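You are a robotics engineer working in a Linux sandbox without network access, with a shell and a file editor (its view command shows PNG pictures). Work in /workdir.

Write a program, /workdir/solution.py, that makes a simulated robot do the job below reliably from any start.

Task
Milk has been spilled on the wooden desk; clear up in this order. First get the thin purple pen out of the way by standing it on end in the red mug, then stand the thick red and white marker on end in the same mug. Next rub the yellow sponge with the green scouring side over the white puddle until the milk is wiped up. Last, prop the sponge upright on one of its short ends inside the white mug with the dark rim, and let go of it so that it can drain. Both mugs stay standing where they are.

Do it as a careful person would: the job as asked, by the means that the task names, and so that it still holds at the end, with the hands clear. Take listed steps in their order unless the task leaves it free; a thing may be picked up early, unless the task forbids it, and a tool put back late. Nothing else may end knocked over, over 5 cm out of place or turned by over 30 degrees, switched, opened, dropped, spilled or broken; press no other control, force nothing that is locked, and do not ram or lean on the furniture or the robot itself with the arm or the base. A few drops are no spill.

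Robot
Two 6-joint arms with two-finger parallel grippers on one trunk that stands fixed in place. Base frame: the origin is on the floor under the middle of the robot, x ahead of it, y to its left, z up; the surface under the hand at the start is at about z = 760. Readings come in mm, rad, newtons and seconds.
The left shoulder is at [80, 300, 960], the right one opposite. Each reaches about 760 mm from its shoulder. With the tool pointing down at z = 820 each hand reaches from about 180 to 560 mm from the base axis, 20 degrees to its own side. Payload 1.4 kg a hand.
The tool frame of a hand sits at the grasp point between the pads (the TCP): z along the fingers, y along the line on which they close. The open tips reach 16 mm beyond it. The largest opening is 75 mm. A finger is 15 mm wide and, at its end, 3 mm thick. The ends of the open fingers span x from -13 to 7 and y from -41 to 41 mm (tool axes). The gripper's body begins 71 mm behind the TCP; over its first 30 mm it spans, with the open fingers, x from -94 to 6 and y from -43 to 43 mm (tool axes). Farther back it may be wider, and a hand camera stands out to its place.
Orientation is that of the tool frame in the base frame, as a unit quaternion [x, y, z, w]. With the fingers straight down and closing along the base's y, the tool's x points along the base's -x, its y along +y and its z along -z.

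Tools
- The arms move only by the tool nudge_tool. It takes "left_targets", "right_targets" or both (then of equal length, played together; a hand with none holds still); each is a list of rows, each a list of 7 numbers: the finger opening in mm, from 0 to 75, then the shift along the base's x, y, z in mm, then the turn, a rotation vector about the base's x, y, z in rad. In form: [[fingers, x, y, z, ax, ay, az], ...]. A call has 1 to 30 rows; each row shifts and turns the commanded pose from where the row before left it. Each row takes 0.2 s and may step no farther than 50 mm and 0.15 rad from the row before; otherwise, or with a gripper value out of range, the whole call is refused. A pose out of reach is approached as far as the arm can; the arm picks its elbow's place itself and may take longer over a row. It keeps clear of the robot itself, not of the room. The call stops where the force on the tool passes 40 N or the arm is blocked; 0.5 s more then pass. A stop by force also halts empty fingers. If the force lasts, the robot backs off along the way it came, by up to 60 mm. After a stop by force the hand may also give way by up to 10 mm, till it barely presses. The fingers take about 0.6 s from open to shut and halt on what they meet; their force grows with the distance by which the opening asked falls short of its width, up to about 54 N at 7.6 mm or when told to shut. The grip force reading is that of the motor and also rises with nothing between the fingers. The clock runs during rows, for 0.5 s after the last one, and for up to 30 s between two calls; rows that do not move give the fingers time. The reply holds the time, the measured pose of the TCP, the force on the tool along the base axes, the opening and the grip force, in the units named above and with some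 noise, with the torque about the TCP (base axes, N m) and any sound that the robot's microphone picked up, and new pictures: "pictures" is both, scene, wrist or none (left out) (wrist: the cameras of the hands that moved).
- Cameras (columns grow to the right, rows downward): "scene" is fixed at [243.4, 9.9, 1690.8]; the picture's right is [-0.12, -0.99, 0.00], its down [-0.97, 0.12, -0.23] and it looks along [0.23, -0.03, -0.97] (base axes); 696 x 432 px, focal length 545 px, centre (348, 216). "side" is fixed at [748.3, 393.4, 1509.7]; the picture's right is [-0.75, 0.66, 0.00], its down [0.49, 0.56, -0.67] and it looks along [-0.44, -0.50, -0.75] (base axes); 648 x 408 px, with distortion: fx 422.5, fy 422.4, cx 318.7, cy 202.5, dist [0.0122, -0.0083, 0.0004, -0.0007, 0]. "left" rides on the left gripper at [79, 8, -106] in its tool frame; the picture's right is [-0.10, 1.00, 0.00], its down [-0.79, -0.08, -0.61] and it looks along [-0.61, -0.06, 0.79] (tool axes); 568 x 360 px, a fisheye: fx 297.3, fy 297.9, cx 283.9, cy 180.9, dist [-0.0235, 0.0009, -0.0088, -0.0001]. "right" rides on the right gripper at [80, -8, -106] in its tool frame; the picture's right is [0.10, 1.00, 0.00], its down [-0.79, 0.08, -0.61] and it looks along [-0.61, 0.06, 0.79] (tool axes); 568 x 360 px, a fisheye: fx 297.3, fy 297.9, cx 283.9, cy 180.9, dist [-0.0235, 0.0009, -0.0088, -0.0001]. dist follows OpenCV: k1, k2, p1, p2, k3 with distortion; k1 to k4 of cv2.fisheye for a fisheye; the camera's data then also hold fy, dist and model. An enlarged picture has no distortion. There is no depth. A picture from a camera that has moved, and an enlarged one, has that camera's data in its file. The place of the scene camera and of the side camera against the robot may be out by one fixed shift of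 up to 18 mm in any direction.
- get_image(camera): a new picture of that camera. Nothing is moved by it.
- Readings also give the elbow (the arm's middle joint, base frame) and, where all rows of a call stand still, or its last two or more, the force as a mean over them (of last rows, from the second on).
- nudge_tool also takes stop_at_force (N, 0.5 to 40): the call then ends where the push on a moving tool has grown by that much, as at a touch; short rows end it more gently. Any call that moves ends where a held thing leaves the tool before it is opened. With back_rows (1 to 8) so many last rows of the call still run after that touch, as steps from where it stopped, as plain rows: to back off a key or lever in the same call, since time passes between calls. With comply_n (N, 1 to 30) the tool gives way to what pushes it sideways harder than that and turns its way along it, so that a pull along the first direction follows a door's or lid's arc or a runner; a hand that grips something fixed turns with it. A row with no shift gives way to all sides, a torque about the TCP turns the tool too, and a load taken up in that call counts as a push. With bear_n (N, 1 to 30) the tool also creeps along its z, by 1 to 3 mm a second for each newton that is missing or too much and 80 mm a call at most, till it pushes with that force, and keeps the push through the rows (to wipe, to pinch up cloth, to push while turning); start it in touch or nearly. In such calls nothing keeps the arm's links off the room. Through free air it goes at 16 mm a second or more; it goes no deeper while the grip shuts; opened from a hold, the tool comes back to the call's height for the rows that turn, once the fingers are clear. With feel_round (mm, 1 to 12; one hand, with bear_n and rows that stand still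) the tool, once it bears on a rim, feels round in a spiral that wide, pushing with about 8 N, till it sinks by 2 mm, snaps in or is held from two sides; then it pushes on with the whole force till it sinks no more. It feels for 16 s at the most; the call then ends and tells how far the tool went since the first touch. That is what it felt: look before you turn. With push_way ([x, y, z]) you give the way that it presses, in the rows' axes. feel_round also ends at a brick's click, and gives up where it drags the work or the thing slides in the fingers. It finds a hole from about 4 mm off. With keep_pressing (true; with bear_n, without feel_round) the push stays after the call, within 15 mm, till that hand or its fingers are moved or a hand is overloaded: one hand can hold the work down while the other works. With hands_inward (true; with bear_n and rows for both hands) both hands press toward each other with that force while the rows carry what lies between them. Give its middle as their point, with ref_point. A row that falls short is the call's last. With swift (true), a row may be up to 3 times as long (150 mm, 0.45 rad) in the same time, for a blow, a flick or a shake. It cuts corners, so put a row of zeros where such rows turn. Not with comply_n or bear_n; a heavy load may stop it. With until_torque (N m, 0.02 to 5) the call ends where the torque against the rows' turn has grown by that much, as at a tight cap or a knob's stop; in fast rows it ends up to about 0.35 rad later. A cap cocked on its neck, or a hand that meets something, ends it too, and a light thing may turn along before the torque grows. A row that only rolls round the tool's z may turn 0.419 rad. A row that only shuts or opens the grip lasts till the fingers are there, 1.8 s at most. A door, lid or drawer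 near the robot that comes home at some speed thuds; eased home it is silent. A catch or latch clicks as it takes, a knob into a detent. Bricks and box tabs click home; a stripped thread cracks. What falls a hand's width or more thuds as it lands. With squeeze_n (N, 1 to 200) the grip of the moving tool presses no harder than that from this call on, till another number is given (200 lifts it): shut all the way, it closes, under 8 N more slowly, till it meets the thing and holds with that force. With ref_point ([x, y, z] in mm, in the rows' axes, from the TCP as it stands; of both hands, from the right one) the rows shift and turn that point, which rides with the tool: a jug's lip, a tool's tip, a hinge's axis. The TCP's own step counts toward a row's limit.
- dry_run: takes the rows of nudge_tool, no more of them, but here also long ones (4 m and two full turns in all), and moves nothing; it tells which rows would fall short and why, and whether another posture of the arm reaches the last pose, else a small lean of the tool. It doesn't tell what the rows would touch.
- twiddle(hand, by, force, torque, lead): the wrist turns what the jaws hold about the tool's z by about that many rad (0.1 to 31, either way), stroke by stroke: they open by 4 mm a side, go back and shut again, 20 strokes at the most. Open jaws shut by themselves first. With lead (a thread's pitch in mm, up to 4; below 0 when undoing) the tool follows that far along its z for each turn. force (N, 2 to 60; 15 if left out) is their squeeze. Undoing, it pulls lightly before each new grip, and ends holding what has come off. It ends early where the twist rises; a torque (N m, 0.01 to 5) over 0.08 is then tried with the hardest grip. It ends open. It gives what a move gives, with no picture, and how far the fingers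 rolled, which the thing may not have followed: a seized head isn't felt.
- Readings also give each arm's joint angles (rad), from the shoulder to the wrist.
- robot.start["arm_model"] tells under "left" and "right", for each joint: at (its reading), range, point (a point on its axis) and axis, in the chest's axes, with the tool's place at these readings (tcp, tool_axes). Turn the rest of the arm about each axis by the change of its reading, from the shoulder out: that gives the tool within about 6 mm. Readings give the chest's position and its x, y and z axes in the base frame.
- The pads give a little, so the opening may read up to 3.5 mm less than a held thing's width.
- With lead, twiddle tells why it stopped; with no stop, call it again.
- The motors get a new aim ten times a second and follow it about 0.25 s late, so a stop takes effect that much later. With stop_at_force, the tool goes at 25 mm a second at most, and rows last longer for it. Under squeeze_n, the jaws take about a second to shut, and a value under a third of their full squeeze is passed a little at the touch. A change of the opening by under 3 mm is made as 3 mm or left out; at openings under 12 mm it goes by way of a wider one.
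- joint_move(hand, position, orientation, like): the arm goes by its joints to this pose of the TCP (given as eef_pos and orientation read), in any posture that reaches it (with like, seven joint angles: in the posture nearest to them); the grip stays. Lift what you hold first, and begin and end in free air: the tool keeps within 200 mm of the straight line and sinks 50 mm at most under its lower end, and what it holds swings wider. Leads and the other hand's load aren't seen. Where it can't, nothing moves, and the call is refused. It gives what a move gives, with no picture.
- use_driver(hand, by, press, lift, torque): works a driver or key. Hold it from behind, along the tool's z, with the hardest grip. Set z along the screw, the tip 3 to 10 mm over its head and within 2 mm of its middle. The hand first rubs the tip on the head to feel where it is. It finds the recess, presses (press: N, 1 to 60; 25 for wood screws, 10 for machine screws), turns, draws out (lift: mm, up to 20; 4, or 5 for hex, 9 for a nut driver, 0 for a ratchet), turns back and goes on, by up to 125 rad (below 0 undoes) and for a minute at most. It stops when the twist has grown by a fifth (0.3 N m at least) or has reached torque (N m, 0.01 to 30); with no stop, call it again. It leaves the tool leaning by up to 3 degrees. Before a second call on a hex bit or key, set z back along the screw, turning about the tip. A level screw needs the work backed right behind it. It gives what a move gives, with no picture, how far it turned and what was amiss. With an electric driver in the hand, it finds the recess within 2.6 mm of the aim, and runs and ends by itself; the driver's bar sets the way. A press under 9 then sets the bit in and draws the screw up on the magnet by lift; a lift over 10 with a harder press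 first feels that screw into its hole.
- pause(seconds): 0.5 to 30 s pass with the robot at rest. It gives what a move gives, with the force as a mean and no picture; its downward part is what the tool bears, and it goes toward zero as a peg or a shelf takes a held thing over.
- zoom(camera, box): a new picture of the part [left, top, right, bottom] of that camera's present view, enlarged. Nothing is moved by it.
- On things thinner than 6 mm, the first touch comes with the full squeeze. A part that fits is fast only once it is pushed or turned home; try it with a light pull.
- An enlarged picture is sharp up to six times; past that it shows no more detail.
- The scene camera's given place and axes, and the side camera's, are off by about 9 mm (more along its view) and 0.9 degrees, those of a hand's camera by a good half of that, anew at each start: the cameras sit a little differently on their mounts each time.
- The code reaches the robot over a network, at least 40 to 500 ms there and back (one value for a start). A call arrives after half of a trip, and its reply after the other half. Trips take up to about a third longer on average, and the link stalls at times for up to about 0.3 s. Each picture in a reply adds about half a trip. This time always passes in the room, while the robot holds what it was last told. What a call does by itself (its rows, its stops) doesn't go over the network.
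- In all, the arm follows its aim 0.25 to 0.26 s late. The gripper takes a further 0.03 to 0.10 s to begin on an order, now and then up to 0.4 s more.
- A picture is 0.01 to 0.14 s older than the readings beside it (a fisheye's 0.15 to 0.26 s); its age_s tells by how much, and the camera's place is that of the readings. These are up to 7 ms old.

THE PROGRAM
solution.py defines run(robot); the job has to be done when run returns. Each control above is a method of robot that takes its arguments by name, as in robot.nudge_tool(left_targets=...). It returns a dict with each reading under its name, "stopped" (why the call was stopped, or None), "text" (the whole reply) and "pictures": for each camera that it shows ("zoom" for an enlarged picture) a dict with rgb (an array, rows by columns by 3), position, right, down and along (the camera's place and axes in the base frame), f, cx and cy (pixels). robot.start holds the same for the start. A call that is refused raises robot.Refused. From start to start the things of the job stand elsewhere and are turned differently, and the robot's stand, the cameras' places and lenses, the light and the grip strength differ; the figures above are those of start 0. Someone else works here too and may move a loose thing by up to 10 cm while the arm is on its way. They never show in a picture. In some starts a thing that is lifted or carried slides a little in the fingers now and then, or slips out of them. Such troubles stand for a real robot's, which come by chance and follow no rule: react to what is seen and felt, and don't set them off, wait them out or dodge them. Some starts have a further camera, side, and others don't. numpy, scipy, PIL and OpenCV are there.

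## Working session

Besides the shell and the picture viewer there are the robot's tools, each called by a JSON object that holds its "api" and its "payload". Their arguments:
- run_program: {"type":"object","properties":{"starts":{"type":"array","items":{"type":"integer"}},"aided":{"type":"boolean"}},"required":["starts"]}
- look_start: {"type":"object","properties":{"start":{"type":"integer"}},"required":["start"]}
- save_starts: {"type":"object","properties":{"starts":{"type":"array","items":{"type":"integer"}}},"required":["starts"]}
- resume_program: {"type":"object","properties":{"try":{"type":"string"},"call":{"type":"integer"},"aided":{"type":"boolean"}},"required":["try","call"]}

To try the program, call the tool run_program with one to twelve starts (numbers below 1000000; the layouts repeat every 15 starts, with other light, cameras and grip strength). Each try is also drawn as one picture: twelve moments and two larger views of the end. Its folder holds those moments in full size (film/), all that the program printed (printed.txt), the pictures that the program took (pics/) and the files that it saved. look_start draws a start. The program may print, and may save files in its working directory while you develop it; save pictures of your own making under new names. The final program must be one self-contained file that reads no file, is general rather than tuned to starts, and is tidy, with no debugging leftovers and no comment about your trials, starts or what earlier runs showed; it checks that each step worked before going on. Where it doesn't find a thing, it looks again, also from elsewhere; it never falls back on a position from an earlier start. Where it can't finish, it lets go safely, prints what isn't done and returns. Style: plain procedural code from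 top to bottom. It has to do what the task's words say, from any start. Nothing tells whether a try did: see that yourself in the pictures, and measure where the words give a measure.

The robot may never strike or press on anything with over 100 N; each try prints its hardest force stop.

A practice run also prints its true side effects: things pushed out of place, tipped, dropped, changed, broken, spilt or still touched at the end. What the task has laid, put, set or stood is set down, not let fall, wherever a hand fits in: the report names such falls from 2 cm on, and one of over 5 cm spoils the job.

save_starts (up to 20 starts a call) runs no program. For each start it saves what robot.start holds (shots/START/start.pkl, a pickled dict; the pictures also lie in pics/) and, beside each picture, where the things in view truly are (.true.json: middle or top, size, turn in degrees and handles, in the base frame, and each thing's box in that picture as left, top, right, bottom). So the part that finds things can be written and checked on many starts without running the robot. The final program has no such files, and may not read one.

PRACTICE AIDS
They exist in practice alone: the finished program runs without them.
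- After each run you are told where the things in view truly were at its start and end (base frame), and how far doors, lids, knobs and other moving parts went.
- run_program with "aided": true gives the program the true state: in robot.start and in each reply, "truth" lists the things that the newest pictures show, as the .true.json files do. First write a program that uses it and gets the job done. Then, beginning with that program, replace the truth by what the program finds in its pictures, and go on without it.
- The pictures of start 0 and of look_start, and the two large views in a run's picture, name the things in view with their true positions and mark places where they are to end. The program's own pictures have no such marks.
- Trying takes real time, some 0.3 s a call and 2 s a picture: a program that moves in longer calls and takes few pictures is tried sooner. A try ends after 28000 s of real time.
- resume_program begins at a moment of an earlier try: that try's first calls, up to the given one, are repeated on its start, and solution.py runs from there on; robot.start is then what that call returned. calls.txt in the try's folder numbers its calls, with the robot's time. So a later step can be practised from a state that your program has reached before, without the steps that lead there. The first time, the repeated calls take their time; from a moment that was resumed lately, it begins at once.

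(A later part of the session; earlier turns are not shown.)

```bash
cd /workdir; cat src/e_*.py src/f_*.py
```

```text
# ---------------------------------------------------------------- planning

THINGS = {}    # the poses of the mugs and of what lies on the desk
STANDING = {}  # the poses of what stands in a mug
SPOTS = {}     # point lists: "tall" things, the "puddle" as first seen, the "milk" left, the known "desk"
HELD = {}      # for a hand that holds something: its name and its pose in the tool's frame
FAILED = []    # the ways (name, hand, azimuth) to a thing or into a mug that have not worked
SHIFTED = []   # the things that have been laid elsewhere for a better grip

WORK_WIDTH = 525.0
PUSH = 65.0
TOO_RISKY = 2.2
OPEN = {"pen": 32, "marker": 42, "sponge": 75}
HAND_POINTS = {opening: hand_points(opening) for opening in (10, 20, 32, 44, 75)}


def obstacles(*left_out):
    """Balls for everything on the desk but the named things."""
    things = [balls_of(name, pose) for name, pose in {**THINGS, **STANDING}.items() if name not in left_out]
    return np.vstack([balls(SPOTS["tall"], 12), *things])


def gap(moving, fixed):
    """The least distance of the moving balls from the fixed ones, which count as reaching down to the desk."""
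    low, high = moving.min(0), moving.max(0)
    fixed = fixed[np.all((fixed[:, :2] > low[:2] - 120) & (fixed[:, :2] < high[:2] + 120), axis=1)]
    moving = moving[moving[:, 2] < np.max(fixed[:, 2] + fixed[:, 3], initial=0) + 120]
    beside = np.hypot(moving[:, :1] - fixed[:, 0], moving[:, 1:2] - fixed[:, 1]) - fixed[:, 3]
    above = moving[:, 2:3] - fixed[:, 2] - fixed[:, 3]
    distance = np.where(np.minimum(beside, above) > 0, np.hypot(beside, above), np.maximum(beside, above))
    return np.min(distance - moving[:, 3:], initial=60)


def hand_balls(hand, pose, opening, load=None):
    """Balls for the hand and the wrist and for a load (its name and its pose in the tool's frame)."""
    points = HAND_POINTS[min(HAND_POINTS, key=lambda size: abs(size - opening))]
    found = [balls(placed(pose, points), 0), balls([placed(pose, -WRIST_TO_TCP)], 42)]
    q = joints_for(hand, pose)
    if q is not None:
        found.append(balls(arm_chain(hand, q)[0][2:3], 48))
    if load:
        found.append(balls_of(load[0], compose(pose, load[1])))
    return np.vstack(found)


def room(moving, fixed):
    return min(gap(moving, fixed), WORK_WIDTH - (np.abs(moving[:, 1]) + moving[:, 3]).max())


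def risk(hand, pose, opening, fixed, load=None):
    """Near 0 for a pose with room all round and in easy reach; from 1 on it touches or is out of reach."""
    spare = slack(hand, pose)
    if spare < 0.02:
        return 9.0
    return np.exp(-spare / 0.08) + min(np.exp(-room(hand_balls(hand, pose, opening, load), fixed) / 10), 9)


def penalty(name, hand, azimuth):
    """What it costs to come at a thing or a mug in a way that has failed before."""
    return 0.15 * sum(failed[:2] == (name, hand) and np.cos(failed[2] - azimuth) > 0.9 for failed in FAILED)


def eased(hand, pose, point=FINGERTIP):
    """The pose itself or, where the arm can't take it, the one least tilted about a point of the tool that it can."""
    for tilt in np.radians(np.arange(0, 42, 2)):
        turns = [rot(tilt * axis) @ pose[1] for axis in circle(1, 0, 12 if tilt else 1)]
        poses = [(placed(pose, point) - axes @ point, axes) for axes in turns]
        best = max(poses, key=lambda option: slack(hand, option))
        if slack(hand, best) > 0.005:
            return best
    raise Setback("the place is out of reach")


def grip_on(name, pose, style):
    """The tool's pose for a grip on a lying thing; the inset and the height place the fingertips."""
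    azimuth, lean, roll, inset, height = style
    along = heading(bearing(pose[1][:, 0]))
    along *= np.sign(along @ heading(azimuth))
    axes = rot(roll * along) @ attitude(bearing(along), lean)
    tip = pose[0] - (LENGTH[name] / 2 - inset) * along + (height - HEIGHT[name]) * Z
    return tip - axes @ FINGERTIP, axes


def first_look(hand, name, style):
    """A pose above a grip, more upright and farther back, from which the hand's camera sees all of the thing."""
    azimuth, lean, roll, inset, _ = style
    poses = [grip_on(name, THINGS[name], (azimuth, slant, tilt, min(inset, 30 - slant * (height - 10)), height))
             for slant in (min(lean, 0.35), lean, 0.7) for tilt in (0, roll, 1.6 * roll) for height in (112, 155)]
    return min(poses, key=lambda pose: max(risk(hand, pose, OPEN[name], obstacles()), 0.4))


def hold_for(name, pose, style):
    """The pose in the tool's frame that a lying thing has after a grip in this style; the pads undo its roll."""
    hold = compose(invert(grip_on(name, pose, (*style[:2], 0, *style[3:]))), (pose[0], levelling(pose) @ pose[1]))
    if name == "sponge" and hold[1][0, 0] > 0:
        hold = compose(hold, (np.zeros(3), rot(np.pi * Z)))
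    return hold


def way_out(hand, pose):
    """The level shift that brings the held thing away from a neighbour, or out from under a mug's handle."""
    fixed, width, options = obstacles(), WIDTH[HELD[hand][0]], []
    solid = np.vstack([obstacles(*MUGS)] + [balls_of(name, THINGS[name])[:1] for name in MUGS if name in THINGS])
    for shift in np.vstack([np.zeros(3)] + [circle(radius, 0, 12) for radius in (12, 24, 40, 60)]):
        halfway, there = (hand_balls(hand, moved(pose, share * shift), width, HELD[hand]) for share in (0.5, 1))
        danger = np.exp(-gap(halfway, solid) / 6) + np.exp(-gap(there, fixed) / 6)
        options.append((danger + np.exp(-slack(hand, moved(pose, shift)) / 0.08) + np.linalg.norm(shift) / 100, shift))
    return min(options, key=lambda option: option[0])[1]


def foot_of(name, hold):
    """The far end of a thing that is held by its end, and the way to it, in the tool's frame."""
    way = hold[1][:, 0] * np.sign(hold[1][:, 0] @ hold[0])
    return hold[0] + LENGTH[name] / 2 * way, way


def pose_at_mug(name, hold, placing, height):
    """The tool's pose with the held thing's foot this high over the rim, on the way into its mug.

    A placing is the azimuth of the hand, the thing's upward direction, and its spot in the mug at half depth.
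    The foot goes in nearer to the middle and moves out to that spot on its way down.
    """
    azimuth, up, spot = placing
    foot, way = foot_of(name, hold)
    axes = attitude(azimuth, -np.arctan2(-way[0], way[2]))
    axes = rot(np.cross(up, axes @ way)) @ axes
    spot = spot * np.interp(height, [-70, 0], [1, 0.5])
    return THINGS[HOME[name]][0] + spot - 40 * Z + (height + 40) * up / up[2] - axes @ foot, axes


def lookout_pose(hand, name, hold, placing):
    """A pose above and short of the mug, tipped so that the hand's camera sees the mug beyond the fingertips."""
    poses = []
    for short in (100, 70, 40, 10):
        pose = moved(pose_at_mug(name, hold, placing, 58), short * heading(placing[0]))
        sight = placed(invert(pose), THINGS[HOME[name]][0]) - HAND_CAMERA
        turn = rot((np.arctan2(sight[0], sight[2]) + 0.27) * Y)
        poses.append(compose(pose, (HAND_CAMERA - turn @ HAND_CAMERA, turn)))
    return max(poses, key=lambda pose: min(slack(hand, pose), 0.08))


def standing_in(mug_name):
    return [name for name in STANDING if HOME[name] == mug_name]


def ways_into_mug(hand, name):
    """The slants and spots at which a thing can go into its mug, each with the risk of touching there.

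    A slant toward the shoulder brings a far mug into reach, and makes the pen leave room for the marker.
    """
    rim = THINGS[HOME[name]][0]
    toward = heading(bearing(np.array([60, 300 * SIDE[hand], 0]) - rim))
    inside = [balls_of(other, STANDING[other]) for other in standing_in(HOME[name])]
    for slant in {"pen": (0.13, 0.26), "marker": (0, 0.12, 0.24), "sponge": (0, 0.06, 0.12)}[name]:
        up = unit(Z + slant * toward)
        for spot in np.vstack([np.zeros(3), circle(12, 0, 8), circle(19, 0, 12)])[:21 if inside else 1]:
            danger = (3 if name == "sponge" else 0.3) * slant
            for share, over, weight in ((0.5, 40, 1), (1, 40, 0.25), (1, -50, 0.25)) if name in RODS else ():
                out = np.linalg.norm(share * spot + over * slant * toward) + WIDTH[name] / 2
                danger += weight * np.exp((out - 35) / 6)
            for body in inside:
                apart = np.linalg.norm(np.cross(body[:, :3] - rim - spot + 40 * Z, up), axis=1) - body[:, 3]
                danger += 0.5 * np.exp((WIDTH[name] / 2 - apart.min()) / 9)
            yield up, spot, danger


def best_placing(hand, name, hold):
    """The least risk with which the hand stands the held thing in its mug, and the placing for it."""
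    mug_name = HOME[name]
    fixed = np.vstack([obstacles(name, mug_name, *standing_in(mug_name)), balls(handle_points(THINGS[mug_name]), 7)])
    inside = np.vstack([fixed[:0]] + [balls_of(other, STANDING[other]) for other in standing_in(mug_name)])
    best = 9.0, None
    for up, spot, danger in sorted(ways_into_mug(hand, name), key=lambda way: way[2]):
        for azimuth in np.radians(np.arange(-180, 180, 6)):
            placing = azimuth, up, spot
            total = danger + 2 * penalty(mug_name, hand, azimuth)
            if total < best[0]:
                total += np.exp(-slack(hand, pose_at_mug(name, hold, placing, 45)) / 0.08)
            if total < best[0]:
                pose = pose_at_mug(name, hold, placing, 14 - HEIGHT[mug_name])
                total += risk(hand, pose, OPEN[name], fixed)
                total += np.exp(-gap(hand_balls(hand, pose, WIDTH[name]), inside) / 8)
                best = min(best, (total, placing), key=lambda option: option[0])
    return best


def release_height(hand, name, hold, placing):
    """The lowest height of the held thing's foot over the rim at which the fingers keep off that rim."""
    rim = balls(THINGS[HOME[name]][0] + circle(40, -2), 2)
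    for height in np.arange(MUG_FLOOR + 3 - HEIGHT[HOME[name]], 0, 2):
        pose = pose_at_mug(name, hold, placing, height)
        if all(gap(hand_balls(hand, pose, opening), rim) > 2 for opening in (0.7 * WIDTH[name], OPEN[name])):
            break
    return height


def grip_options(name, pose, purpose):
    """The grips to choose from, each with a small cost for how far it is from the preferred one."""
    soft, length = name == "sponge", LENGTH[name]
    for azimuth in bearing(pose[1][:, 0]) + np.array([0, np.pi]):
        for lean in (0.45, 0.6, 0.7) if purpose == "stand" else (0.0, 0.25, 0.5, 0.7):
            middle, near_end = length / 2 - 10 + 12 * lean, 14 if soft else 20
            for inset in {"stand": [near_end], "wipe": [middle], "shift": [middle, 12, length - 24]}[purpose]:
                for roll in (0, -0.1, 0.1, -0.2, 0.2, -0.3, 0.3):
                    height = max(4 if purpose == "stand" else 8, 40 * abs(roll)) if soft else 0
                    cost = 0.3 * abs(lean - (0.6 if purpose == "stand" else 0.4)) + abs(roll) + 2 * roll ** 2
                    yield (azimuth, lean, roll, inset, height), cost + 0.002 * abs(inset - middle)


def best_grip(name, purpose):
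    """The least risk, with its hand and style, of taking a thing to "stand" it up, to "wipe" or to "shift" it."""
    pose, fixed, options, to_use = THINGS[name], obstacles(name), [], {}
    use = {"stand": best_placing, "wipe": best_stroke}.get(purpose)
    for hand in SIDE:
        for style, cost in grip_options(name, pose, purpose):
            to_take = risk(hand, grip_on(name, pose, style), OPEN[name], fixed)
            if use and to_take < TOO_RISKY and (hand, style[1]) not in to_use:
                to_use[hand, style[1]] = use(hand, name, hold_for(name, pose, style))[0]
            later = to_use.get((hand, style[1]), 9) if use else 0
            total = to_take + later + cost + penalty(name, hand, style[0])
            options.append((total, max(to_take, 0.4 * later), hand, style))
    return min(options)[1:]


def resting_pose(name, hold, place, yaw):
    """The tool's pose in which the held thing lies level at a place, the hand heading to the yaw."""
    upright = hold[1] @ np.diag([1, 1, 1] if hold[1][2, 2] < 0 else [1, -1, -1])
    upright = upright @ np.diag([1, 1, 1] if upright[0, 0] < 0 else [-1, -1, 1])
    return compose((np.r_[place[:2], place[2] + HEIGHT[name]], rot(yaw * Z)), invert((hold[0], upright)))


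def best_stroke(hand, name, hold):
    """The least risk of rubbing the held sponge round the milk, how far off its middle, and the hand's heading."""
    fixed, best = obstacles(name), (99.0, None, None)
    for aside in np.vstack([np.zeros(3), circle(20, 0, 6), circle(40, 0, 8)]):
        for yaw in np.radians(np.arange(-180, 180, 20)):
            middle = resting_pose(name, hold, SPOTS["milk"].mean(0) + aside, yaw)
            total = np.linalg.norm(aside) / 50
            for offset in circle(18, 0, 4):
                if total < best[0]:
                    total += risk(hand, moved(middle, offset), 46, fixed, (name, hold)) / 4
            best = min(best, (total, aside, yaw), key=lambda option: option[0])
    return best


def on_desk(point):
    """How far a point lies inside the part of the desk on which things have been seen."""
    return cv2.pointPolygonTest(cv2.convexHull(SPOTS["desk"][:, :2].astype(np.float32)), point[:2].tolist(), True)


def best_push(name):
    """The hand, its style and the way in which it tips an upset sponge over, if it can with the green side up."""
    pose, fixed, options = THINGS[name], obstacles(name), []
    for side in (-1, 1):
        way = side * heading(bearing(pose[1][:, 1]))
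        fallen = pose[0] + (15 + HEIGHT[name]) * way + (15 - HEIGHT[name]) * Z
        cost = 0.2 * side + np.exp(-gap(balls([fallen], 36), fixed) / 10) - min(on_desk(fallen), 0) / 60
        for hand in SIDE:
            for azimuth in bearing(pose[1][:, 0]) + np.array([0, np.pi]):
                for lean in (0, 0.3, 0.6):
                    style = azimuth, lean, 0, LENGTH[name] / 2, 1.5 * HEIGHT[name]
                    start = grip_on(name, pose, style)
                    danger = max(risk(hand, moved(start, reach * way), 75, fixed) for reach in (0, PUSH))
                    options.append((danger + cost + penalty(name, hand, azimuth), danger, hand, style, way))
    return min(options, key=lambda option: option[0])[1:]


def best_rest(hand, name, hold):
    """The tool's pose that lays the held thing on a free spot from where it can be taken by its end."""
    fixed = obstacles(name)
    taken = np.vstack([fixed, balls(SPOTS["puddle"][::20], 15)])
    spots = plan_view((500, 0), (200, 400), SPOTS["desk"][0, 2], 20).reshape(-1, 3)
    spots = [spot for spot in spots if on_desk(spot) > 0]
    spots.sort(key=lambda spot: 0.05 * np.linalg.norm(spot - AIM[hand][0]) - gap(balls([spot], 35), taken))
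    options = []
    for spot in spots[:24]:
        for yaw in bearing(spot - [60, 300 * SIDE[hand], 0]) + np.radians([0, -30, 30, -60, 60]):
            rest, lying = resting_pose(name, hold, spot, yaw), (spot + HEIGHT[name] * Z, rot(yaw * Z))
            danger = (risk(hand, rest, OPEN[name], fixed) + np.exp(-gap(balls_of(name, lying), taken) / 10)
                      + risk(hand, grip_on(name, lying, (yaw, 0.6, 0, 15, 0)), OPEN[name], fixed))
            options.append((danger + 0.0002 * np.linalg.norm(spot - AIM[hand][0]), rest))
    return min(options, key=lambda option: option[0])[1]


# ---------------------------------------------------------------- moving

NOW = {}      # the latest readings
AIM = {}      # each hand's commanded pose, which the soft arm trails
OPENING = {}  # each hand's commanded opening


def tool(hand):
    axes = Rotation.from_quat(NOW[hand + "_orientation"]).as_matrix()
    return np.array(NOW[hand + "_eef_pos"], float), LEVEL[hand] @ axes


def holds(hand):
    return NOW[hand + "_grip_force"] > 1.5 and NOW[hand + "_opening"] > 4


def rows_for(hand, path):
    return [[float(OPENING[hand]), *(b[0] - a[0]).tolist(), *(rotvec(b[1] @ a[1].T) @ LEVEL[hand]).tolist()]
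            for a, b in zip(path, path[1:])]


def line_path(start, goal, step):
    shift, turn = goal[0] - start[0], rotvec(goal[1] @ start[1].T)
    count = int(max(np.linalg.norm(shift) / step, np.linalg.norm(turn) / (step / 300))) + 1
    return [(start[0] + share * shift, rot(share * turn) @ start[1]) for share in np.linspace(0, 1, count + 1)]


def joint_path(hand, first, last):
    """The tool's path while the joints turn evenly from the first angles to the last."""
    for count in range(1, 99):
        path = [arm_chain(hand, q)[1] for q in np.linspace(first, last, count + 1)]
        rows = np.array(rows_for(hand, path))
        if np.linalg.norm(rows[:, 1:4], axis=1).max() < 42 and np.linalg.norm(rows[:, 4:], axis=1).max() < 0.145:
            return path


def follow(robot, hand, path, opening=None, **options):
    """Sends the hand along a path that begins at its commanded pose, and lets it come to rest.

    Foam that gives in the grip can stop a call as if it had been lost; while it is held, the hand goes on.
    """
    OPENING[hand] = OPENING[hand] if opening is None else opening
    path, stops = path + path[-1:], 0
    while len(path) > 1:
        NOW.update(robot.nudge_tool(**{hand + "_targets": rows_for(hand, path[:31])}, **options))
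        if not NOW["stopped"]:
            AIM[hand], path = path[:31][-1], path[30:]
            continue
        AIM[hand], stops = tool(hand), stops + 1
        row = re.search(r"row (\d+)", NOW["stopped"])
        if not row or "held thing left" not in NOW["stopped"] or not holds(hand) or stops > 12:
            raise Setback(f"the {hand} hand was stopped: {NOW['stopped']}")
        row = min(int(row[1]), len(path) - 1)
        if row == len(path) - 1 and stops > 1:
            break
        path = line_path(AIM[hand], path[row], 30) + path[row + 1:]


def set_fingers(robot, hand, opening):
    follow(robot, hand, [AIM[hand]], opening, squeeze_n=25)


def glide(robot, hand, goal, step=30.0, point=FINGERTIP):
    follow(robot, hand, line_path(AIM[hand], eased(hand, goal, point), step))


def steer(robot, hand, goal, step=20.0, point=FINGERTIP):
    """Brings a point of the tool to where it lies in the goal pose, allowing for the lag of the soft arm.

    The hand always comes from above, so that the friction in its joints makes it lag alike each time.
    """
    now = placed(AIM[hand], point)
    goal = moved(goal, np.clip(now - placed(tool(hand), point), -12, 12))
    path = [AIM[hand]]
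    for height in (0,) if placed(goal, point)[2] < now[2] - 10 else (28, 28, 0):
        path += line_path(path[-1], eased(hand, moved(goal, height * Z), point), step)[1:]
    follow(robot, hand, path)


def touch_down(robot, hand, press):
    """Lowers the hand in short steps until it sinks no farther, and leaves its command this far beyond the touch."""
    pressed = 0.0
    for _ in range(8):
        before = tool(hand)[0][2]
        glide(robot, hand, moved(AIM[hand], -6 * Z), 2.5)
        sunk = before - tool(hand)[0][2]
        pressed = pressed + 6 - sunk if sunk < 4.5 else 0.0
        if sunk < 3 and pressed > 5:
            return glide(robot, hand, moved(AIM[hand], (pressed - press) * Z))
    raise Setback("the desk is not where it was seen")


def sink(robot, hand, shift, point):
    """Lowers the hand by a shift, in steps, and tells whether the way was free; where it is held up, it eases off."""
    aim, usual = AIM[hand], max(tool(hand)[0][2] - AIM[hand][0][2], 4)
    for share in np.linspace(0, 1, int(abs(shift[2]) / 16) + 2)[1:]:
        glide(robot, hand, moved(aim, share * shift), 12, point)
        short = tool(hand)[0][2] - AIM[hand][0][2] - usual
        if short > 10:
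            glide(robot, hand, moved(AIM[hand], short * Z), 12, point)
            return False
    return True


def travel(robot, hand, goal, opening=None):
    """Moves by the joints to a pose in free air, with the shoulder raised as far as the things below need."""
    first, last = joints_for(hand, eased(hand, AIM[hand])), joints_for(hand, eased(hand, goal))
    fixed, load, paths = obstacles(), HELD.get(hand), []
    for raised in (0, 0.08, 0.16, 0.25, 0.35, 0.5):
        corners = [first, first - raised * np.eye(6)[1], last - raised * np.eye(6)[1], last]
        legs = [joint_path(hand, a, b) for a, b in zip(corners, corners[1:])]
        bodies = [hand_balls(hand, pose, OPENING[hand], load) for pose in legs[1]]
        clear = min(min(room(body, fixed) - 30, (body[:, 2] - body[:, 3]).min() - DESK - 85) for body in bodies)
        paths.append((min(clear, 0), -raised, legs[0][1:] + legs[1][1:] + legs[2][1:] if raised else legs[1][1:]))
        if clear >= 0:
            break
    path = max(paths, key=lambda option: option[:2])[2]
    follow(robot, hand, line_path(AIM[hand], path[0], 44) + path[1:], opening)
    if np.linalg.norm(tool(hand)[0] - AIM[hand][0]) > 30:
        AIM[hand] = tool(hand)
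        raise Setback(f"the {hand} hand has not arrived")


def rise(robot, hand, height):
    """Lifts the hand straight up until its tool point is at least this far above the desk."""
    if AIM[hand][0][2] < DESK + height:
        glide(robot, hand, moved(AIM[hand], (DESK + height - AIM[hand][0][2]) * Z))


def park(robot, hand):
    """Draws the empty hand back from the desk, out of the fixed cameras' view."""
    goal = np.array([290.0, 350 * SIDE[hand], DESK + 200]), attitude(0.2 * SIDE[hand], 0)
    if np.linalg.norm(AIM[hand][0] - goal[0]) > 1:
        rise(robot, hand, 120)
        travel(robot, hand, goal, 75)
```

```bash
cd /workdir; cat src/g_*.py
```

```text
# ---------------------------------------------------------------- looking

CAMERA_SHIFT = {}  # each hand camera's offset from its given place
SEEN_IN_MUG = {}   # the rods that a hand's camera saw standing after they were let go: their poses from the mug

DESK_MIDDLE = np.array([510.0, 0, DESK])
DESK_SPAN = (200, 450)
FIXED_DOUBTS = (1, 0.005)


def arm_bodies():
    bodies = []
    for hand in SIDE:
        links, pose = arm_chain(hand, np.delete(NOW[hand + "_joint angles"], 2))
        bodies += [np.vstack([box(a - 45, a + 45), box(b - 45, b + 45)]) for a, b in zip(links, links[1:])]
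        bodies += [placed(pose, piece + 12 * np.sign(piece - piece.mean(0))) for piece in hand_pieces(75)]
    return bodies


def fixed_picture(robot, camera, centre, span):
    """An enlarged picture, from a fixed camera, of the desk around a place."""
    view = robot.start["pictures"][camera]
    size = view["rgb"].shape[1::-1]
    reach = np.array([*span, 30])
    pixels = project(view, box(centre - reach, centre + reach))
    low = np.clip(pixels.min(0), 0, np.subtract(size, 60))
    high = np.clip(pixels.max(0), low + 60, size)
    reply = robot.zoom(camera=camera, box=[int(value) for value in (*low, *high)])
    return prepare(reply["pictures"]["zoom"], arm_bodies())


def hand_picture(robot, hand):
    NOW.update(robot.get_image(camera=hand))
    picture, pose = NOW["pictures"][hand], tool(hand)
    picture = {**picture, **{axis: LEVEL[hand] @ picture[axis] for axis in ("right", "down", "along")}}
    picture["position"] = pose[0] + LEVEL[hand] @ (picture["position"] - pose[0]) + pose[1] @ CAMERA_SHIFT[hand]
    pieces = finger_pieces(NOW[hand + "_opening"]) + [box((-94, -43, -80), (6, 43, -64))]
    return prepare(picture, [placed(pose, piece) for piece in pieces])


def desk_views(robot):
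    """Pictures of the desk, first from the fixed cameras, then from the hands; each with its doubts."""
    for camera in ("scene", "side"):
        if camera in robot.start["pictures"]:
            yield fixed_picture(robot, camera, DESK_MIDDLE + 30 * Z, DESK_SPAN), FIXED_DOUBTS
    for hand, side in SIDE.items():
        for x, y, azimuth in ((430, 250, 0), (450, 250, -1.3), (410, 90, -0.6)):
            travel(robot, hand, (np.array([x, y * side, DESK + 195]), attitude(azimuth * side, 0.05)))
            yield hand_picture(robot, hand), (8, 0.04)
        park(robot, hand)


def bodies_on_desk():
    return [body for name, pose in THINGS.items() for body in body_of(name, pose)]


def look_into_mug(robot, mug_name):
    """Takes a close look at a mug for its handle and for what stands in it."""
    picture = fixed_picture(robot, "scene", THINGS[mug_name][0], (85, 85))
    mug, quality = locate(picture, mug_name, THINGS[mug_name][0], (30, 30), FIXED_DOUBTS, THINGS[mug_name])
    THINGS[mug_name] = mug = with_handle(picture, mug_name, mug if quality > 0.4 else THINGS[mug_name])
    for name in HOME:
        if HOME[name] == mug_name and name not in THINGS:
            pose, shown = standing_sponge(picture, mug) if name == "sponge" else standing_rod(picture, name, mug)
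            if shown > (0.45 if name == "sponge" else 0.8):
                STANDING[name] = pose
            elif name in SEEN_IN_MUG:
                STANDING[name] = moved(SEEN_IN_MUG[name], mug[0])


def sponge_in(picture, doubts, flat_fit):
    """The name and pose under which the sponge shows on the desk: lying flat, or upset by a fall or a knock."""
    fits = {"sponge": flat_fit}
    for name in UPSET if flat_fit[1] < 0.75 else ():
        fits[name] = locate(picture, name, DESK_MIDDLE + HEIGHT[name] * Z, DESK_SPAN, doubts)
    fits = {name: fit for name, fit in fits.items() if fit[1] > 0.58 and stands_out(picture, name, fit[0])}
    return {name: fits[name][0] for name in sorted(fits, key=lambda name: fits[name][1])[-1:]}


def survey(robot):
    """Parks the hands and finds everything anew; what one camera doesn't show is sought with the next."""
    for hand in SIDE:
        park(robot, hand)
    SPOTS.update({kind: points - SPOTS["origin"] for kind, points in SPOTS.items()})
    looked_into = set()
    THINGS.clear()
    STANDING.clear()
    for count, (picture, doubts) in enumerate(desk_views(robot)):
        sought = [name for name in (*HOME, *MUGS) if not any(known.startswith(name) for known in (*THINGS, *STANDING))]
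        fits = {name: locate(picture, name, DESK_MIDDLE + HEIGHT[name] * Z, DESK_SPAN, doubts) for name in sought}
        for name, (pose, quality) in fits.items():
            if quality > (0.42 if name in MUGS else 0.75) and (name != "sponge" or stands_out(picture, name, pose)):
                THINGS[name] = pose
        if count == 0:
            SPOTS["tall"] = tall_spots(picture)
        for mug_name in set(MUGS) & set(THINGS) - looked_into:
            look_into_mug(robot, mug_name)
            looked_into.add(mug_name)
        for name in set(fits) - {*THINGS, *STANDING, *MUGS}:
            if name == "sponge":
                THINGS.update(sponge_in(picture, doubts, fits[name]))
            elif fits[name][1] > 0.5:
                THINGS[name] = fits[name][0]
        if not len(SPOTS["puddle"]):
            puddle = puddle_in(picture, (500, 0), (220, 420), bodies_on_desk())
            if puddle is not None:
                SPOTS["puddle"] = SPOTS["milk"] = puddle
        if len(THINGS) + len(STANDING) == len(HOME) + len(MUGS) and len(SPOTS["puddle"]):
            break
    for hand in SIDE:
        park(robot, hand)
    places = [np.r_[pose[0][:2], DESK] for pose in THINGS.values()]
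    SPOTS["desk"] = np.vstack([SPOTS["desk"], SPOTS["puddle"][::50], *places])
    for name in set(MUGS) & set(THINGS):
        SPOTS["tall"] = SPOTS["tall"][np.linalg.norm((SPOTS["tall"] - THINGS[name][0])[:, :2], axis=1) > 75]


def look_at_milk(robot):
    picture = fixed_picture(robot, "scene", SPOTS["puddle"].mean(0), (110, 110))
    SPOTS["milk"] = milk_left(picture, SPOTS["puddle"], bodies_on_desk())


def check_neighbours(robot, wanted, close_view=None):
    """Notes where someone has moved one of the other things; what the arm hides is sought in a hand's picture."""
    picture = fixed_picture(robot, "scene", DESK_MIDDLE + 30 * Z, DESK_SPAN)
    for name in [name for name in THINGS if name != wanted]:
        view, before, least = picture, moved(THINGS[name], -SPOTS["origin"]), 6
        in_plain_view, sure = hidden_share(view, name, before) < 0.2, 0.55 if name in MUGS else 0.7
        if refine(view, name, before, before, [3, 3, 1, 0.01, 0.01, 0.05])[1] > 0.3:
            continue
        pose, quality = locate(view, name, before[0], (110, 110), FIXED_DOUBTS, before)
        if quality < sure and close_view:
            view, before, least = close_view, THINGS[name], 32
            pose, quality = locate(view, name, before[0], (110, 110), (8, 0.04), before)
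        shift = (pose[0] - before[0]) * [1, 1, 0]
        found = quality > sure and hidden_share(view, name, pose) < 0.45
        if found and (np.linalg.norm(shift) > least or in_plain_view):
            shift_thing(name, shift)
            turn = with_handle(view, name, pose, before[1][:, 0])[1] if name in MUGS else levelling(pose) @ pose[1]
            THINGS[name] = THINGS[name][0], turn
        elif name in MUGS and in_plain_view and quality < 0.3:
            raise Setback(f"the {name} has been moved")


def shift_thing(name, shift):
    THINGS[name] = moved(THINGS[name], shift)
    STANDING.update({other: moved(pose, shift) for other, pose in STANDING.items() if HOME[other] == name})


def track(picture, hand, name, span, leeway, tilt_doubt):
    """Finds a thing anew in a hand's picture. Tells whether it was "unseen", "there" or has "moved".

    The tilt that a mug or the sponge seems to have is the hand's own, and corrects its readings.
    A shift within the leeway is taken for the cameras' disagreement, and all known places follow it.
    """
    expected = THINGS[name]
    pose, quality = locate(picture, name, expected[0], (span, span), (8, tilt_doubt), expected)
    if quality < 0.45:
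        return "unseen"
    turn, point = levelling(pose), AIM[hand][0]
    if name not in RODS and tilt_doubt > 0.01 and quality > 0.6 and np.linalg.norm(rotvec(turn @ LEVEL[hand])) < 0.2:
        LEVEL[hand], AIM[hand] = turn @ LEVEL[hand], (point, turn @ AIM[hand][1])
        pose = point + turn @ (pose[0] - point), turn @ pose[1]
    shift = pose[0] - expected[0]
    there = np.linalg.norm(shift[:2]) < leeway
    for other in THINGS if there else [name]:
        shift_thing(other, shift)
    if there:
        SPOTS.update({kind: points + shift for kind, points in SPOTS.items()})
    if name not in MUGS:
        THINGS[name] = pose[0], levelling(pose) @ pose[1]
    return "there" if there else "moved"


def seat_in_fingers(picture, pose, name, hold, seen_before):
    """How a held thing sits in the fingers: as seen before while its near end stays put, else as it fits best."""
    shape = name if name in RODS else "pinched sponge" if hold[1][2, 2] < 0 else "pinched sponge, yellow up"
    points, normals, offsets, strength = edges(picture, shape, compose(pose, hold), 8)
    distance = np.linalg.norm(points - picture["position"], axis=1)
    near = (distance < distance.min(initial=200) + 15) & (np.abs(normals[:, 1]) > 0.5)
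    if seen_before and near.sum() > 3 and np.mean((np.abs(offsets[near]) <= 1.5) & (strength[near] > 0.15)) > 0.6:
        return hold
    spread = [4, 1, 4, 0.02, 0.1, 0.02] if name in RODS else [4, 0.5, 4, 0.04, 0.1, 0.04]
    best = 0.0, hold
    for pitch, slide in [(0, 0), (0, -12), (0, 12)] + [(0.14 * step, 0) for step in (-5, -4, -3, -2, -1, 1, 2, 3)]:
        turn = rot(pitch * Y)
        start = compose(pose, compose((slide * hold[1][:, 0] + PINCH - turn @ PINCH, turn), hold))
        fit, quality = refine(picture, shape, start, start, spread, pose[1])
        seat = compose(invert(pose), fit)
        change = np.linalg.norm(seat[0] - hold[0]) + 30 * np.linalg.norm(rotvec(seat[1] @ hold[1].T))
        score = quality * (len(edges(picture, shape, fit, 3)[0]) + 6) * np.exp(-change / 90)
        if quality > 0.35 and score > best[0]:
            best = score, seat
    return best[1]


def look_at_load(robot, hand, seen_before=True):
    """Checks that the hand still holds its load and sees how it sits; gives the picture with the load blanked."""
    picture, pose = hand_picture(robot, hand), tool(hand)
    name, hold = HELD[hand]
    if not holds(hand):
        raise Setback(f"the {name} is not in the fingers")
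    HELD[hand] = name, seat_in_fingers(picture, pose, name, hold, seen_before)
    hiding = shadow(picture, body_of(name, compose(pose, HELD[hand][1])), 3)
    return {**picture, "hidden": np.maximum(picture["hidden"], hiding)}


def hangs_on_finger(picture, hand, left):
    """Whether the sponge has gone from the pose in which it was left, and shows right at an open fingertip."""
    pose, quality = refine(picture, "sponge", left, left, [8, 8, 8, 0.15, 0.15, 0.15])
    if quality > 0.55 and np.linalg.norm(pose[0] - left[0]) < 25:
        return False
    inside = NOW[hand + "_opening"] / 2 - 3
    points = [placed(tool(hand), [[x, side * inside, z] for x, z in ((2, 12), (-4, 6), (-10, 0))]) for side in (-1, 1)]
    return sample(picture["foam"], project(picture, points)).mean(1).max() > 0.6
```

```bash
cd /workdir; cat src/h_*.py; cat src/z_dev.py
```

```text
# ---------------------------------------------------------------- the steps of the job

def look_at_thing(robot, hand, name, span, leeway, tilt_doubt):
    found = track(hand_picture(robot, hand), hand, name, span, leeway, tilt_doubt)
    if found != "there":
        raise Setback(f"the {name} is {found}")


def miss_of(hand, goal):
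    """The way from the hand to a goal: forward, sideways and up."""
    return (goal[0] - tool(hand)[0]) @ rot(bearing(np.cross(goal[1][:, 1], Z)) * Z)


def come_over(robot, hand, name, style, heights, tolerance):
    """Steers the hand to these heights over its grip, looking at each, until it is in line at the last."""
    for height in heights:
        steer(robot, hand, moved(grip_on(name, THINGS[name], style), height * Z))
        if np.linalg.norm(tool(hand)[0] - AIM[hand][0]) > 19:
            raise Setback(f"the hand is held up on its way to the {name}")
        look_at_thing(robot, hand, name, 30, 25, 0.05)
        forward, sideways, up = miss_of(hand, grip_on(name, THINGS[name], style))
        if -up < heights[-1] + 12 and abs(sideways) < tolerance and abs(forward) < 5:
            break


def straddle_rod(robot, hand, name, style):
    """Sets the open fingers on the desk on both sides of a rod; a rolled hand sinks further as they close in."""
    come_over(robot, hand, name, style, (58, 24, 24), 4)
    raised = abs(style[2]) * (OPEN[name] - WIDTH[name]) / 2
    steer(robot, hand, moved(grip_on(name, THINGS[name], style), (11 + raised) * Z), 12)
    touch_down(robot, hand, 2)
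    if raised:
        set_fingers(robot, hand, WIDTH[name] + 7)
        glide(robot, hand, moved(AIM[hand], -raised * Z))


def straddle_sponge(robot, hand, style):
    """Brings the open fingers down on both sides of the sponge, which leaves them little room."""
    come_over(robot, hand, "sponge", style, (68,), 2)
    for _ in range(3):
        come_over(robot, hand, "sponge", style, (38, 38, 38, 38), 1.5)
        for height in (17, 0):
            steer(robot, hand, moved(grip_on("sponge", THINGS["sponge"], style), height * Z), 12)
            look_at_thing(robot, hand, "sponge", 0, 12, 0.01)
            _, sideways, up = miss_of(hand, grip_on("sponge", THINGS["sponge"], style))
            if abs(sideways) > 6.5:
                break
            if -up < 7:
                return
        glide(robot, hand, moved(AIM[hand], 45 * Z))
    raise Setback("the fingers don't come down beside the sponge")


def pick_up(robot, name, hand, style):
    """Comes down on a lying thing in stages, looking at each, takes it and lifts it."""
    FAILED.append((name, hand, style[0]))
    travel(robot, hand, first_look(hand, name, style), OPEN[name])
    look_at_thing(robot, hand, name, 70, 45, 0.06)
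    body = hand_balls(hand, grip_on(name, THINGS[name], style), OPEN[name])
    needed = min(room(body, obstacles(name)) - 4, 25)
    check_neighbours(robot, name, hand_picture(robot, hand))
    if room(body, obstacles(name)) < needed:
        raise Setback(f"there is no room for the hand at the {name}")
    grip = grip_on(name, THINGS[name], style)
    glide(robot, hand, moved(grip, (placed(AIM[hand], FINGERTIP) - placed(grip, FINGERTIP)) * Z))
    if name in RODS:
        straddle_rod(robot, hand, name, style)
    else:
        straddle_sponge(robot, hand, style)
    HELD[hand] = name, hold_for(name, THINGS.pop(name), style)
    set_fingers(robot, hand, 0 if name in RODS else 48 if style[3] < 25 else 42)
    if not holds(hand) or name in RODS and abs(NOW[hand + "_opening"] - WIDTH[name]) > 6:
        let_go(robot, hand)
        raise Setback(f"the fingers have missed the {name}")
    if gap(balls_of(name, compose(tool(hand), HELD[hand][1])), obstacles()) < 8:
        glide(robot, hand, moved(AIM[hand], 10 * Z), 10)
        glide(robot, hand, moved(AIM[hand], way_out(hand, tool(hand))), 10)
    rise(robot, hand, 110)
    look_at_load(robot, hand, seen_before=False)
    FAILED.pop()


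def let_go(robot, hand):
    """Opens the fingers and draws them away, from the sponge along their length, so that no tip catches in it."""
    name, hold = HELD[hand]
    set_fingers(robot, hand, OPEN[name])
    del HELD[hand]
    start, left = AIM[hand], compose(tool(hand), hold)
    way = Z if name in RODS else -start[1][:, 2]
    for shake in (0, 8, 14):
        if shake:
            glide(robot, hand, start, 18)
            follow(robot, hand, [moved(start, shake * side * start[1][:, 1]) for side in (0, 1, -1, 1, -1, 0)])
        glide(robot, hand, moved(start, 10 * Z + 70 * way), 18)
        picture = hand_picture(robot, hand)
        if name in RODS or not hangs_on_finger(picture, hand, left):
            break
    return picture


def lay_down(robot, hand):
    """Lays the held thing on a free spot of the desk and takes the hand off it."""
    travel(robot, hand, moved(best_rest(hand, *HELD[hand]), 85 * Z))
    look_at_load(robot, hand)
    steer(robot, hand, moved(best_rest(hand, *HELD[hand]), 8 * Z))
    touch_down(robot, hand, 2)
    let_go(robot, hand)


def plan_placing(hand):
    name, hold = HELD[hand]
    danger, placing = best_placing(hand, name, hold)
    if danger > 2 or release_height(hand, name, hold, placing) > MUG_FLOOR + 25 - HEIGHT[HOME[name]]:
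        raise Setback(f"the {name} can't be stood up from this grip")
    return placing


def come_to_mug(robot, hand):
    """Brings the held thing upright to just over its mug's opening; gives the placing."""
    name = HELD[hand][0]
    mug_name = HOME[name]
    for _ in range(4):
        first = plan_placing(hand)
        travel(robot, hand, lookout_pose(hand, *HELD[hand], first))
        found = track(look_at_load(robot, hand), hand, mug_name, 130, 45, 0.08)
        if found == "unseen":
            raise Setback(f"the {mug_name} is unseen")
        check_neighbours(robot, mug_name, look_at_load(robot, hand))
        placing = plan_placing(hand)
        if np.cos(placing[0] - first[0]) < 0.85:
            placing = first
        for stage, height in enumerate((50, 14, 10, 10, 10, 10)):
            foot = foot_of(*HELD[hand])[0]
            goal = pose_at_mug(*HELD[hand], placing, height)
            miss = np.linalg.norm((placed(goal, foot) - placed(tool(hand), foot))[:2])
            if found == "moved":
                break
            if stage > 1 and miss < (4 if name in RODS else 2.5) or stage == 5 and miss < 6:
                return placing
            steer(robot, hand, goal, 20, foot)
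            found = track(look_at_load(robot, hand), hand, mug_name, 110, 25, 0.01)
        if stage > 1:
            glide(robot, hand, moved(AIM[hand], 40 * placing[1]))
    raise Setback(f"the {name} doesn't come to lie over the {mug_name}")


def stand_in_mug(robot, hand):
    """Lowers the held thing into its mug, lets go of it there and looks whether it stands."""
    name = HELD[hand][0]
    mug_name = HOME[name]
    placing, free = come_to_mug(robot, hand), True
    FAILED.append((mug_name, hand, placing[0]))
    for stage in range(3):
        foot = foot_of(*HELD[hand])[0]
        now = placed(tool(hand), foot)
        heights = now[2] - THINGS[mug_name][0][2], release_height(hand, *HELD[hand], placing) if stage else -18
        on_course, target = (placed(pose_at_mug(*HELD[hand], placing, height), foot) for height in heights)
        if stage == 2 and (target[2] > now[2] - 3 or not free):
            break
        free = sink(robot, hand, target - on_course + np.clip(on_course - now, -3, 3), foot)
        blocked = not free and placed(tool(hand), foot)[2] > target[2] + (15 if stage else 0)
        found = track(look_at_load(robot, hand), hand, mug_name, 30, 18, 0.01)
        off = np.linalg.norm((placed(tool(hand), foot_of(*HELD[hand])[0]) - THINGS[mug_name][0])[:2])
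        if blocked or found == "moved" or off > 38:
            raise Setback(f"the {name} has not gone into the {mug_name}")
    FAILED.pop()
    picture = let_go(robot, hand)
    track(picture, hand, mug_name, 30, 25, 0.01)
    mug = THINGS[mug_name]
    STANDING[name], shown = standing_rod(picture, name, mug) if name in RODS else standing_sponge(picture, mug)
    if name in RODS and shown > 0.45:
        SEEN_IN_MUG[name] = moved(STANDING[name], -mug[0])


def wipe(robot, hand):
    """Sets the held sponge on the milk and rubs it round in loops, as wide as the neighbours allow.

    Where the sponge clings to the desk and lags behind the hand's command, the hand presses less.
    """
    _, aside, yaw = best_stroke(hand, *HELD[hand])
    travel(robot, hand, moved(resting_pose(*HELD[hand], SPOTS["milk"].mean(0) + aside, yaw), 85 * Z))
    check_neighbours(robot, "sponge", look_at_load(robot, hand))
    middle, fixed = resting_pose(*HELD[hand], SPOTS["milk"].mean(0) + aside, yaw), obstacles()
    margin = min(room(hand_balls(hand, middle, OPENING[hand], HELD[hand]), fixed) / 2, 12)
    if margin < 0:
        raise Setback("there is no room for the hand at the milk")
    steer(robot, hand, moved(middle, 8 * Z))
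    touch_down(robot, hand, 7)
    level = AIM[hand][0][2] - middle[0][2]
    for count, widest in enumerate((15, 25, 35, 42, 42, 42, 42, 42, 42, 30, 0)):
        path, before = [AIM[hand]], tool(hand)[0]
        for angle in yaw + np.pi * (count + 0.5 + np.arange(1, 9) / 8):
            for radius in np.linspace(widest, 0, 12):
                pose = moved(middle, radius * heading(angle))
                if slack(hand, pose) > 0.05 and room(hand_balls(hand, pose, OPENING[hand], HELD[hand]), fixed) > margin:
                    break
            path += line_path(path[-1], moved(pose, level * Z), 22)[1:]
        follow(robot, hand, path)
        lag = (np.linalg.norm(path[-1][0] - path[0][0]) - np.linalg.norm(tool(hand)[0] - before)) / 2
        level += np.clip((lag - 12) / 4, 0, 3)
    rise(robot, hand, 100)
    look_at_load(robot, hand)


def tip_over(robot, name):
    """Lays an upset sponge flat again with a sideways push of the open fingers."""
    danger, hand, style, way = best_push(name)
    if danger > TOO_RISKY:
        raise Setback(f"there is no way to the {name}")
    FAILED.append((name, hand, style[0]))
    travel(robot, hand, moved(grip_on(name, THINGS[name], style), 100 * Z), 75)
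    look_at_thing(robot, hand, name, 70, 45, 0.06)
    come_over(robot, hand, name, style, (50, 50), 8)
    steer(robot, hand, grip_on(name, THINGS[name], style))
    glide(robot, hand, moved(AIM[hand], PUSH * way), 10)
    rise(robot, hand, 160)
    FAILED.pop()


def attempt(robot, name):
    """One try at the next step with this thing; one that lies badly for that step is first laid elsewhere."""
    purpose = "wipe" if name == "sponge" and len(SPOTS["milk"]) else "stand"
    danger, hand, style = best_grip(name, purpose)
    if danger > 0.7 + 0.5 * SHIFTED.count(name):
        other = best_grip(name, "shift")
        if other[0] < danger - 0.2:
            purpose, (danger, hand, style) = "shift", other
            SHIFTED.append(name)
    if danger > TOO_RISKY:
        raise Setback(f"there is no way to take the {name}")
    pick_up(robot, name, hand, style)
    if purpose == "wipe":
        wipe(robot, hand)
    if purpose == "stand":
        stand_in_mug(robot, hand)
    else:
        lay_down(robot, hand)


def recover(robot):
    """Lays down what the hands still hold and parks them, out of harm's way."""
    for hand in SIDE:
        for _ in range(3):
            try:
                if hand in HELD and holds(hand):
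                    lowest = balls_of(HELD[hand][0], compose(tool(hand), HELD[hand][1]))[:, 2].min()
                    glide(robot, hand, moved(AIM[hand], max(DESK + 130 - lowest, 0) * Z))
                    lay_down(robot, hand)
                HELD.pop(hand, None)
                park(robot, hand)
                break
            except (Setback, robot.Refused) as setback:
                print("Setback:", setback)


def get_ready(robot):
    """Parks the hands and finds where their cameras sit."""
    NOW.update(robot.start)
    SPOTS.update({kind: np.zeros((0, 3)) for kind in ("tall", "puddle", "milk", "desk")}, origin=np.zeros(3))
    for hand in SIDE:
        AIM[hand], OPENING[hand] = tool(hand), 75
    recover(robot)
    for hand in SIDE:
        NOW.update(robot.get_image(camera=hand))
        pictures = [robot.start["pictures"][hand], NOW["pictures"][hand]]
        CAMERA_SHIFT[hand] = camera_shift(pictures, tool(hand), NOW[hand + "_opening"])


def left_to_do():
    """The steps that are not done, in their order, each with the thing that it needs."""
    steps = [("stand the pen in the red mug", "pen", "pen" in STANDING),
             ("stand the marker in the red mug", "marker", "marker" in STANDING),
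             ("wipe up the milk", "sponge", len(SPOTS["puddle"]) and not len(SPOTS["milk"])),
             ("stand the sponge in the white mug", "sponge", "sponge" in STANDING)]
    return [(words, name) for words, name, done in steps if not done]


def run(robot):
    get_ready(robot)
    tries = []
    for _ in range(33):
        try:
            survey(robot)
            if tries[-1:] == ["wipe up the milk"] and len(SPOTS["puddle"]):
                look_at_milk(robot)
            steps = left_to_do()
            if not steps or tries.count(steps[0][0]) >= 8:
                break
            words, name = steps[0]
            tries.append(words)
            upset = [known for known in THINGS if known in UPSET]
            if name == "sponge" and upset:
                tip_over(robot, upset[0])
            elif name in THINGS and HOME[name] in THINGS and (words != "wipe up the milk" or len(SPOTS["milk"])):
                attempt(robot, name)
            else:
                print("Not all that is needed can be found.")
                break
        except (Setback, robot.Refused) as setback:
            print("Setback:", setback)
            recover(robot)
    recover(robot)
    for words, _ in left_to_do():
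        print("Not done:", words)




# ---------------------------------------------------------------- development log
import pickle, sys, time
np.set_printoptions(precision=1, suppress=True, linewidth=200)
LOG, MOVES = [], []
import builtins
_file = open('log.txt', 'w')
def print(*a):
    builtins.print(*a, file=_file, flush=True)
    if str(a[0]).startswith(('Setback', 'Not', 'END', 'MOVED')): builtins.print(NOW.get('time'), *[str(x)[:110] for x in a])
_run, _prepare, _locate, _look_at_load, _best_grip, _best_placing, _rod, _sponge, _handle, _milk, _survey = (
    run, prepare, locate, look_at_load, best_grip, best_placing, standing_rod, standing_sponge, with_handle, milk_left, survey)
def _where(depth=2):
    f, names = sys._getframe(depth), []
    while f and f.f_code.co_name != 'run':
        if f.f_code.co_name not in ('follow', 'call', 'attempt', '<lambda>'): names.append(f.f_code.co_name)
        f = f.f_back
    return '/'.join(names[::-1])
def prepare(picture, hiding=()):
    LOG.append({'picture': {**picture, 'rgb': cv2.imencode('.png', picture['rgb'])[1]}, 'hiding': list(hiding), 'fits': [], 'where': _where(),
                'now': {k: v for k, v in NOW.items() if k not in ('pictures', 'text', 'arm_model')}, 'held': dict(HELD), 'level': dict(LEVEL), 'things': dict(THINGS), 'standing': dict(STANDING), 'spots': dict(SPOTS)})
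    return _prepare(picture, hiding)
def _note(kind, name, pose, q):
    LOG[-1]['fits'].append((kind, name, pose, q)); print(f'      [{len(LOG)-1}] {kind} {name} q={q:.2f}', pose[0], 'x', pose[1][:, 0].round(2).tolist())
def locate(picture, name, *a):
    r = _locate(picture, name, *a); _note('locate', name, *r); return r
def standing_rod(picture, name, mug):
    r = _rod(picture, name, mug); _note('standing', name, *r); return r
def standing_sponge(picture, mug):
    r = _sponge(picture, mug); _note('standing', 'sponge', *r); return r
def with_handle(picture, name, pose, *a):
    r = _handle(picture, name, pose, *a); LOG[-1]['handle'] = r; print('      handle', name, round(np.degrees(bearing(r[1][:, 0])))); return r
def milk_left(picture, puddle, covering):
    r = _milk(picture, puddle, covering); LOG[-1]['milk'] = r; print('      milk left', len(r) * 2.25); return r
def look_at_load(robot, hand, **k):
    r = _look_at_load(robot, hand, **k); name, hold = HELD[hand]; pose = compose(tool(hand), hold)
    shape = name if name in RODS else "pinched sponge" if hold[1][2, 2] < 0 else "pinched sponge, yellow up"
    q = refine({**r, 'hidden': _prepare({**r}, LOG[-1]['hiding'])['hidden']}, shape, pose, pose, [.1, .1, .1, .001, .001, .001])[1]
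    LOG[-1]['fits'].append(('held', shape, pose, q)); foot, way = foot_of(name, hold)
    print(f'      [{len(LOG)-1}] held {name} q={q:.2f}', hold[0], 'foot', foot, 'pitch', round(np.degrees(np.arctan2(-way[0], way[2])), 1)); return r
def best_grip(name, by_end):
    t = time.process_time(); r = _best_grip(name, by_end)
    print('PLAN', name, by_end, round(r[0], 2), r[1], np.degrees(r[2][:3]), r[2][3:], 'cpu', round(time.process_time() - t, 1)); return r
def best_placing(hand, name, hold):
    r = _best_placing(hand, name, hold)
    if hand in HELD: print('SIDE', name, round(r[0], 2), r[1] and (round(np.degrees(r[1][0])), r[1][1].round(2).tolist(), r[1][2], 'release', release_height(hand, name, hold, r[1]) + HEIGHT[HOME[name]] - MUG_FLOOR))
    return r
_track, _hangs = track, hangs_on_finger
def track(picture, hand, name, span, leeway, tilt_doubt):
    r = _track(picture, hand, name, span, leeway, tilt_doubt); print('      track', r, THINGS[name][0], 'level', np.degrees(LEVEL[hand][2, :2])); return r
def hangs_on_finger(*a):
    r = _hangs(*a); print('      hangs', r); return r
_check = check_neighbours
def check_neighbours(*a):
    before = dict(THINGS); _check(*a)
    for n in THINGS:
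        if np.linalg.norm(THINGS[n][0] - before[n][0]) > 0: print('MOVED', n, THINGS[n][0] - before[n][0])
def survey(robot):
    _survey(robot); print('SURVEY', NOW['time'], 'lying', list(THINGS), 'standing', list(STANDING), 'puddle', len(SPOTS['puddle']) * 4, SPOTS['puddle'].mean(0) if len(SPOTS['puddle']) else None)
class _Robot:
    def __init__(self, robot): self.robot, self.start, self.Refused, self.count = robot, robot.start, robot.Refused, 0
    def __getattr__(self, name):
        def call(**k):
            r = getattr(self.robot, name)(**k); self.count += 1
            for h in SIDE:
                if h + '_targets' in k:
                    rows = np.array(k[h + '_targets']); path = sys._getframe(1).f_locals.get('path'); path = path[:31]; aim = path[-1]
                    t = np.array(r[h + '_eef_pos']), LEVEL[h] @ Rotation.from_quat(r[h + '_orientation']).as_matrix()
                    MOVES.append((h, path, r[h + '_joint angles'], t, _where(), dict(HELD)))
                    print(f"{self.count} t={r['time']} {h[0]} {_where()} n={len(rows)}", t[0], 'lag', t[0] - aim[0], np.degrees(rotvec(t[1] @ aim[1].T)), 'F', r[h + '_contact_force'], 'o', r[h + '_opening'], r[h + '_grip_force'], r['stopped'] or '', [l for l in r['text'].split('\n') if 'sound' in l.lower() or 'short' in l.lower()] or '')
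            if r.get('truth'): print('         truth', [(t['name'], t['centre'], t.get('tilt')) for t in r['truth'] if t['name'] in ('pen', 'marker pen', 'sponge', 'mug', 'enamel mug')])
            return r
        return call
def run(robot):
    wrapped = _Robot(robot)
    if 'scene' not in (robot.start.get('pictures') or {}):
        pics = {}
        for c in ('scene', 'side', 'left', 'right'):
            try: pics[c] = robot.get_image(camera=c)['pictures'][c]
            except robot.Refused: pass
        wrapped.start = {**robot.start, 'pictures': pics}
    try: _run(wrapped)
    finally: pickle.dump((LOG, MOVES), open('log.pkl', 'wb')); print('END')
```

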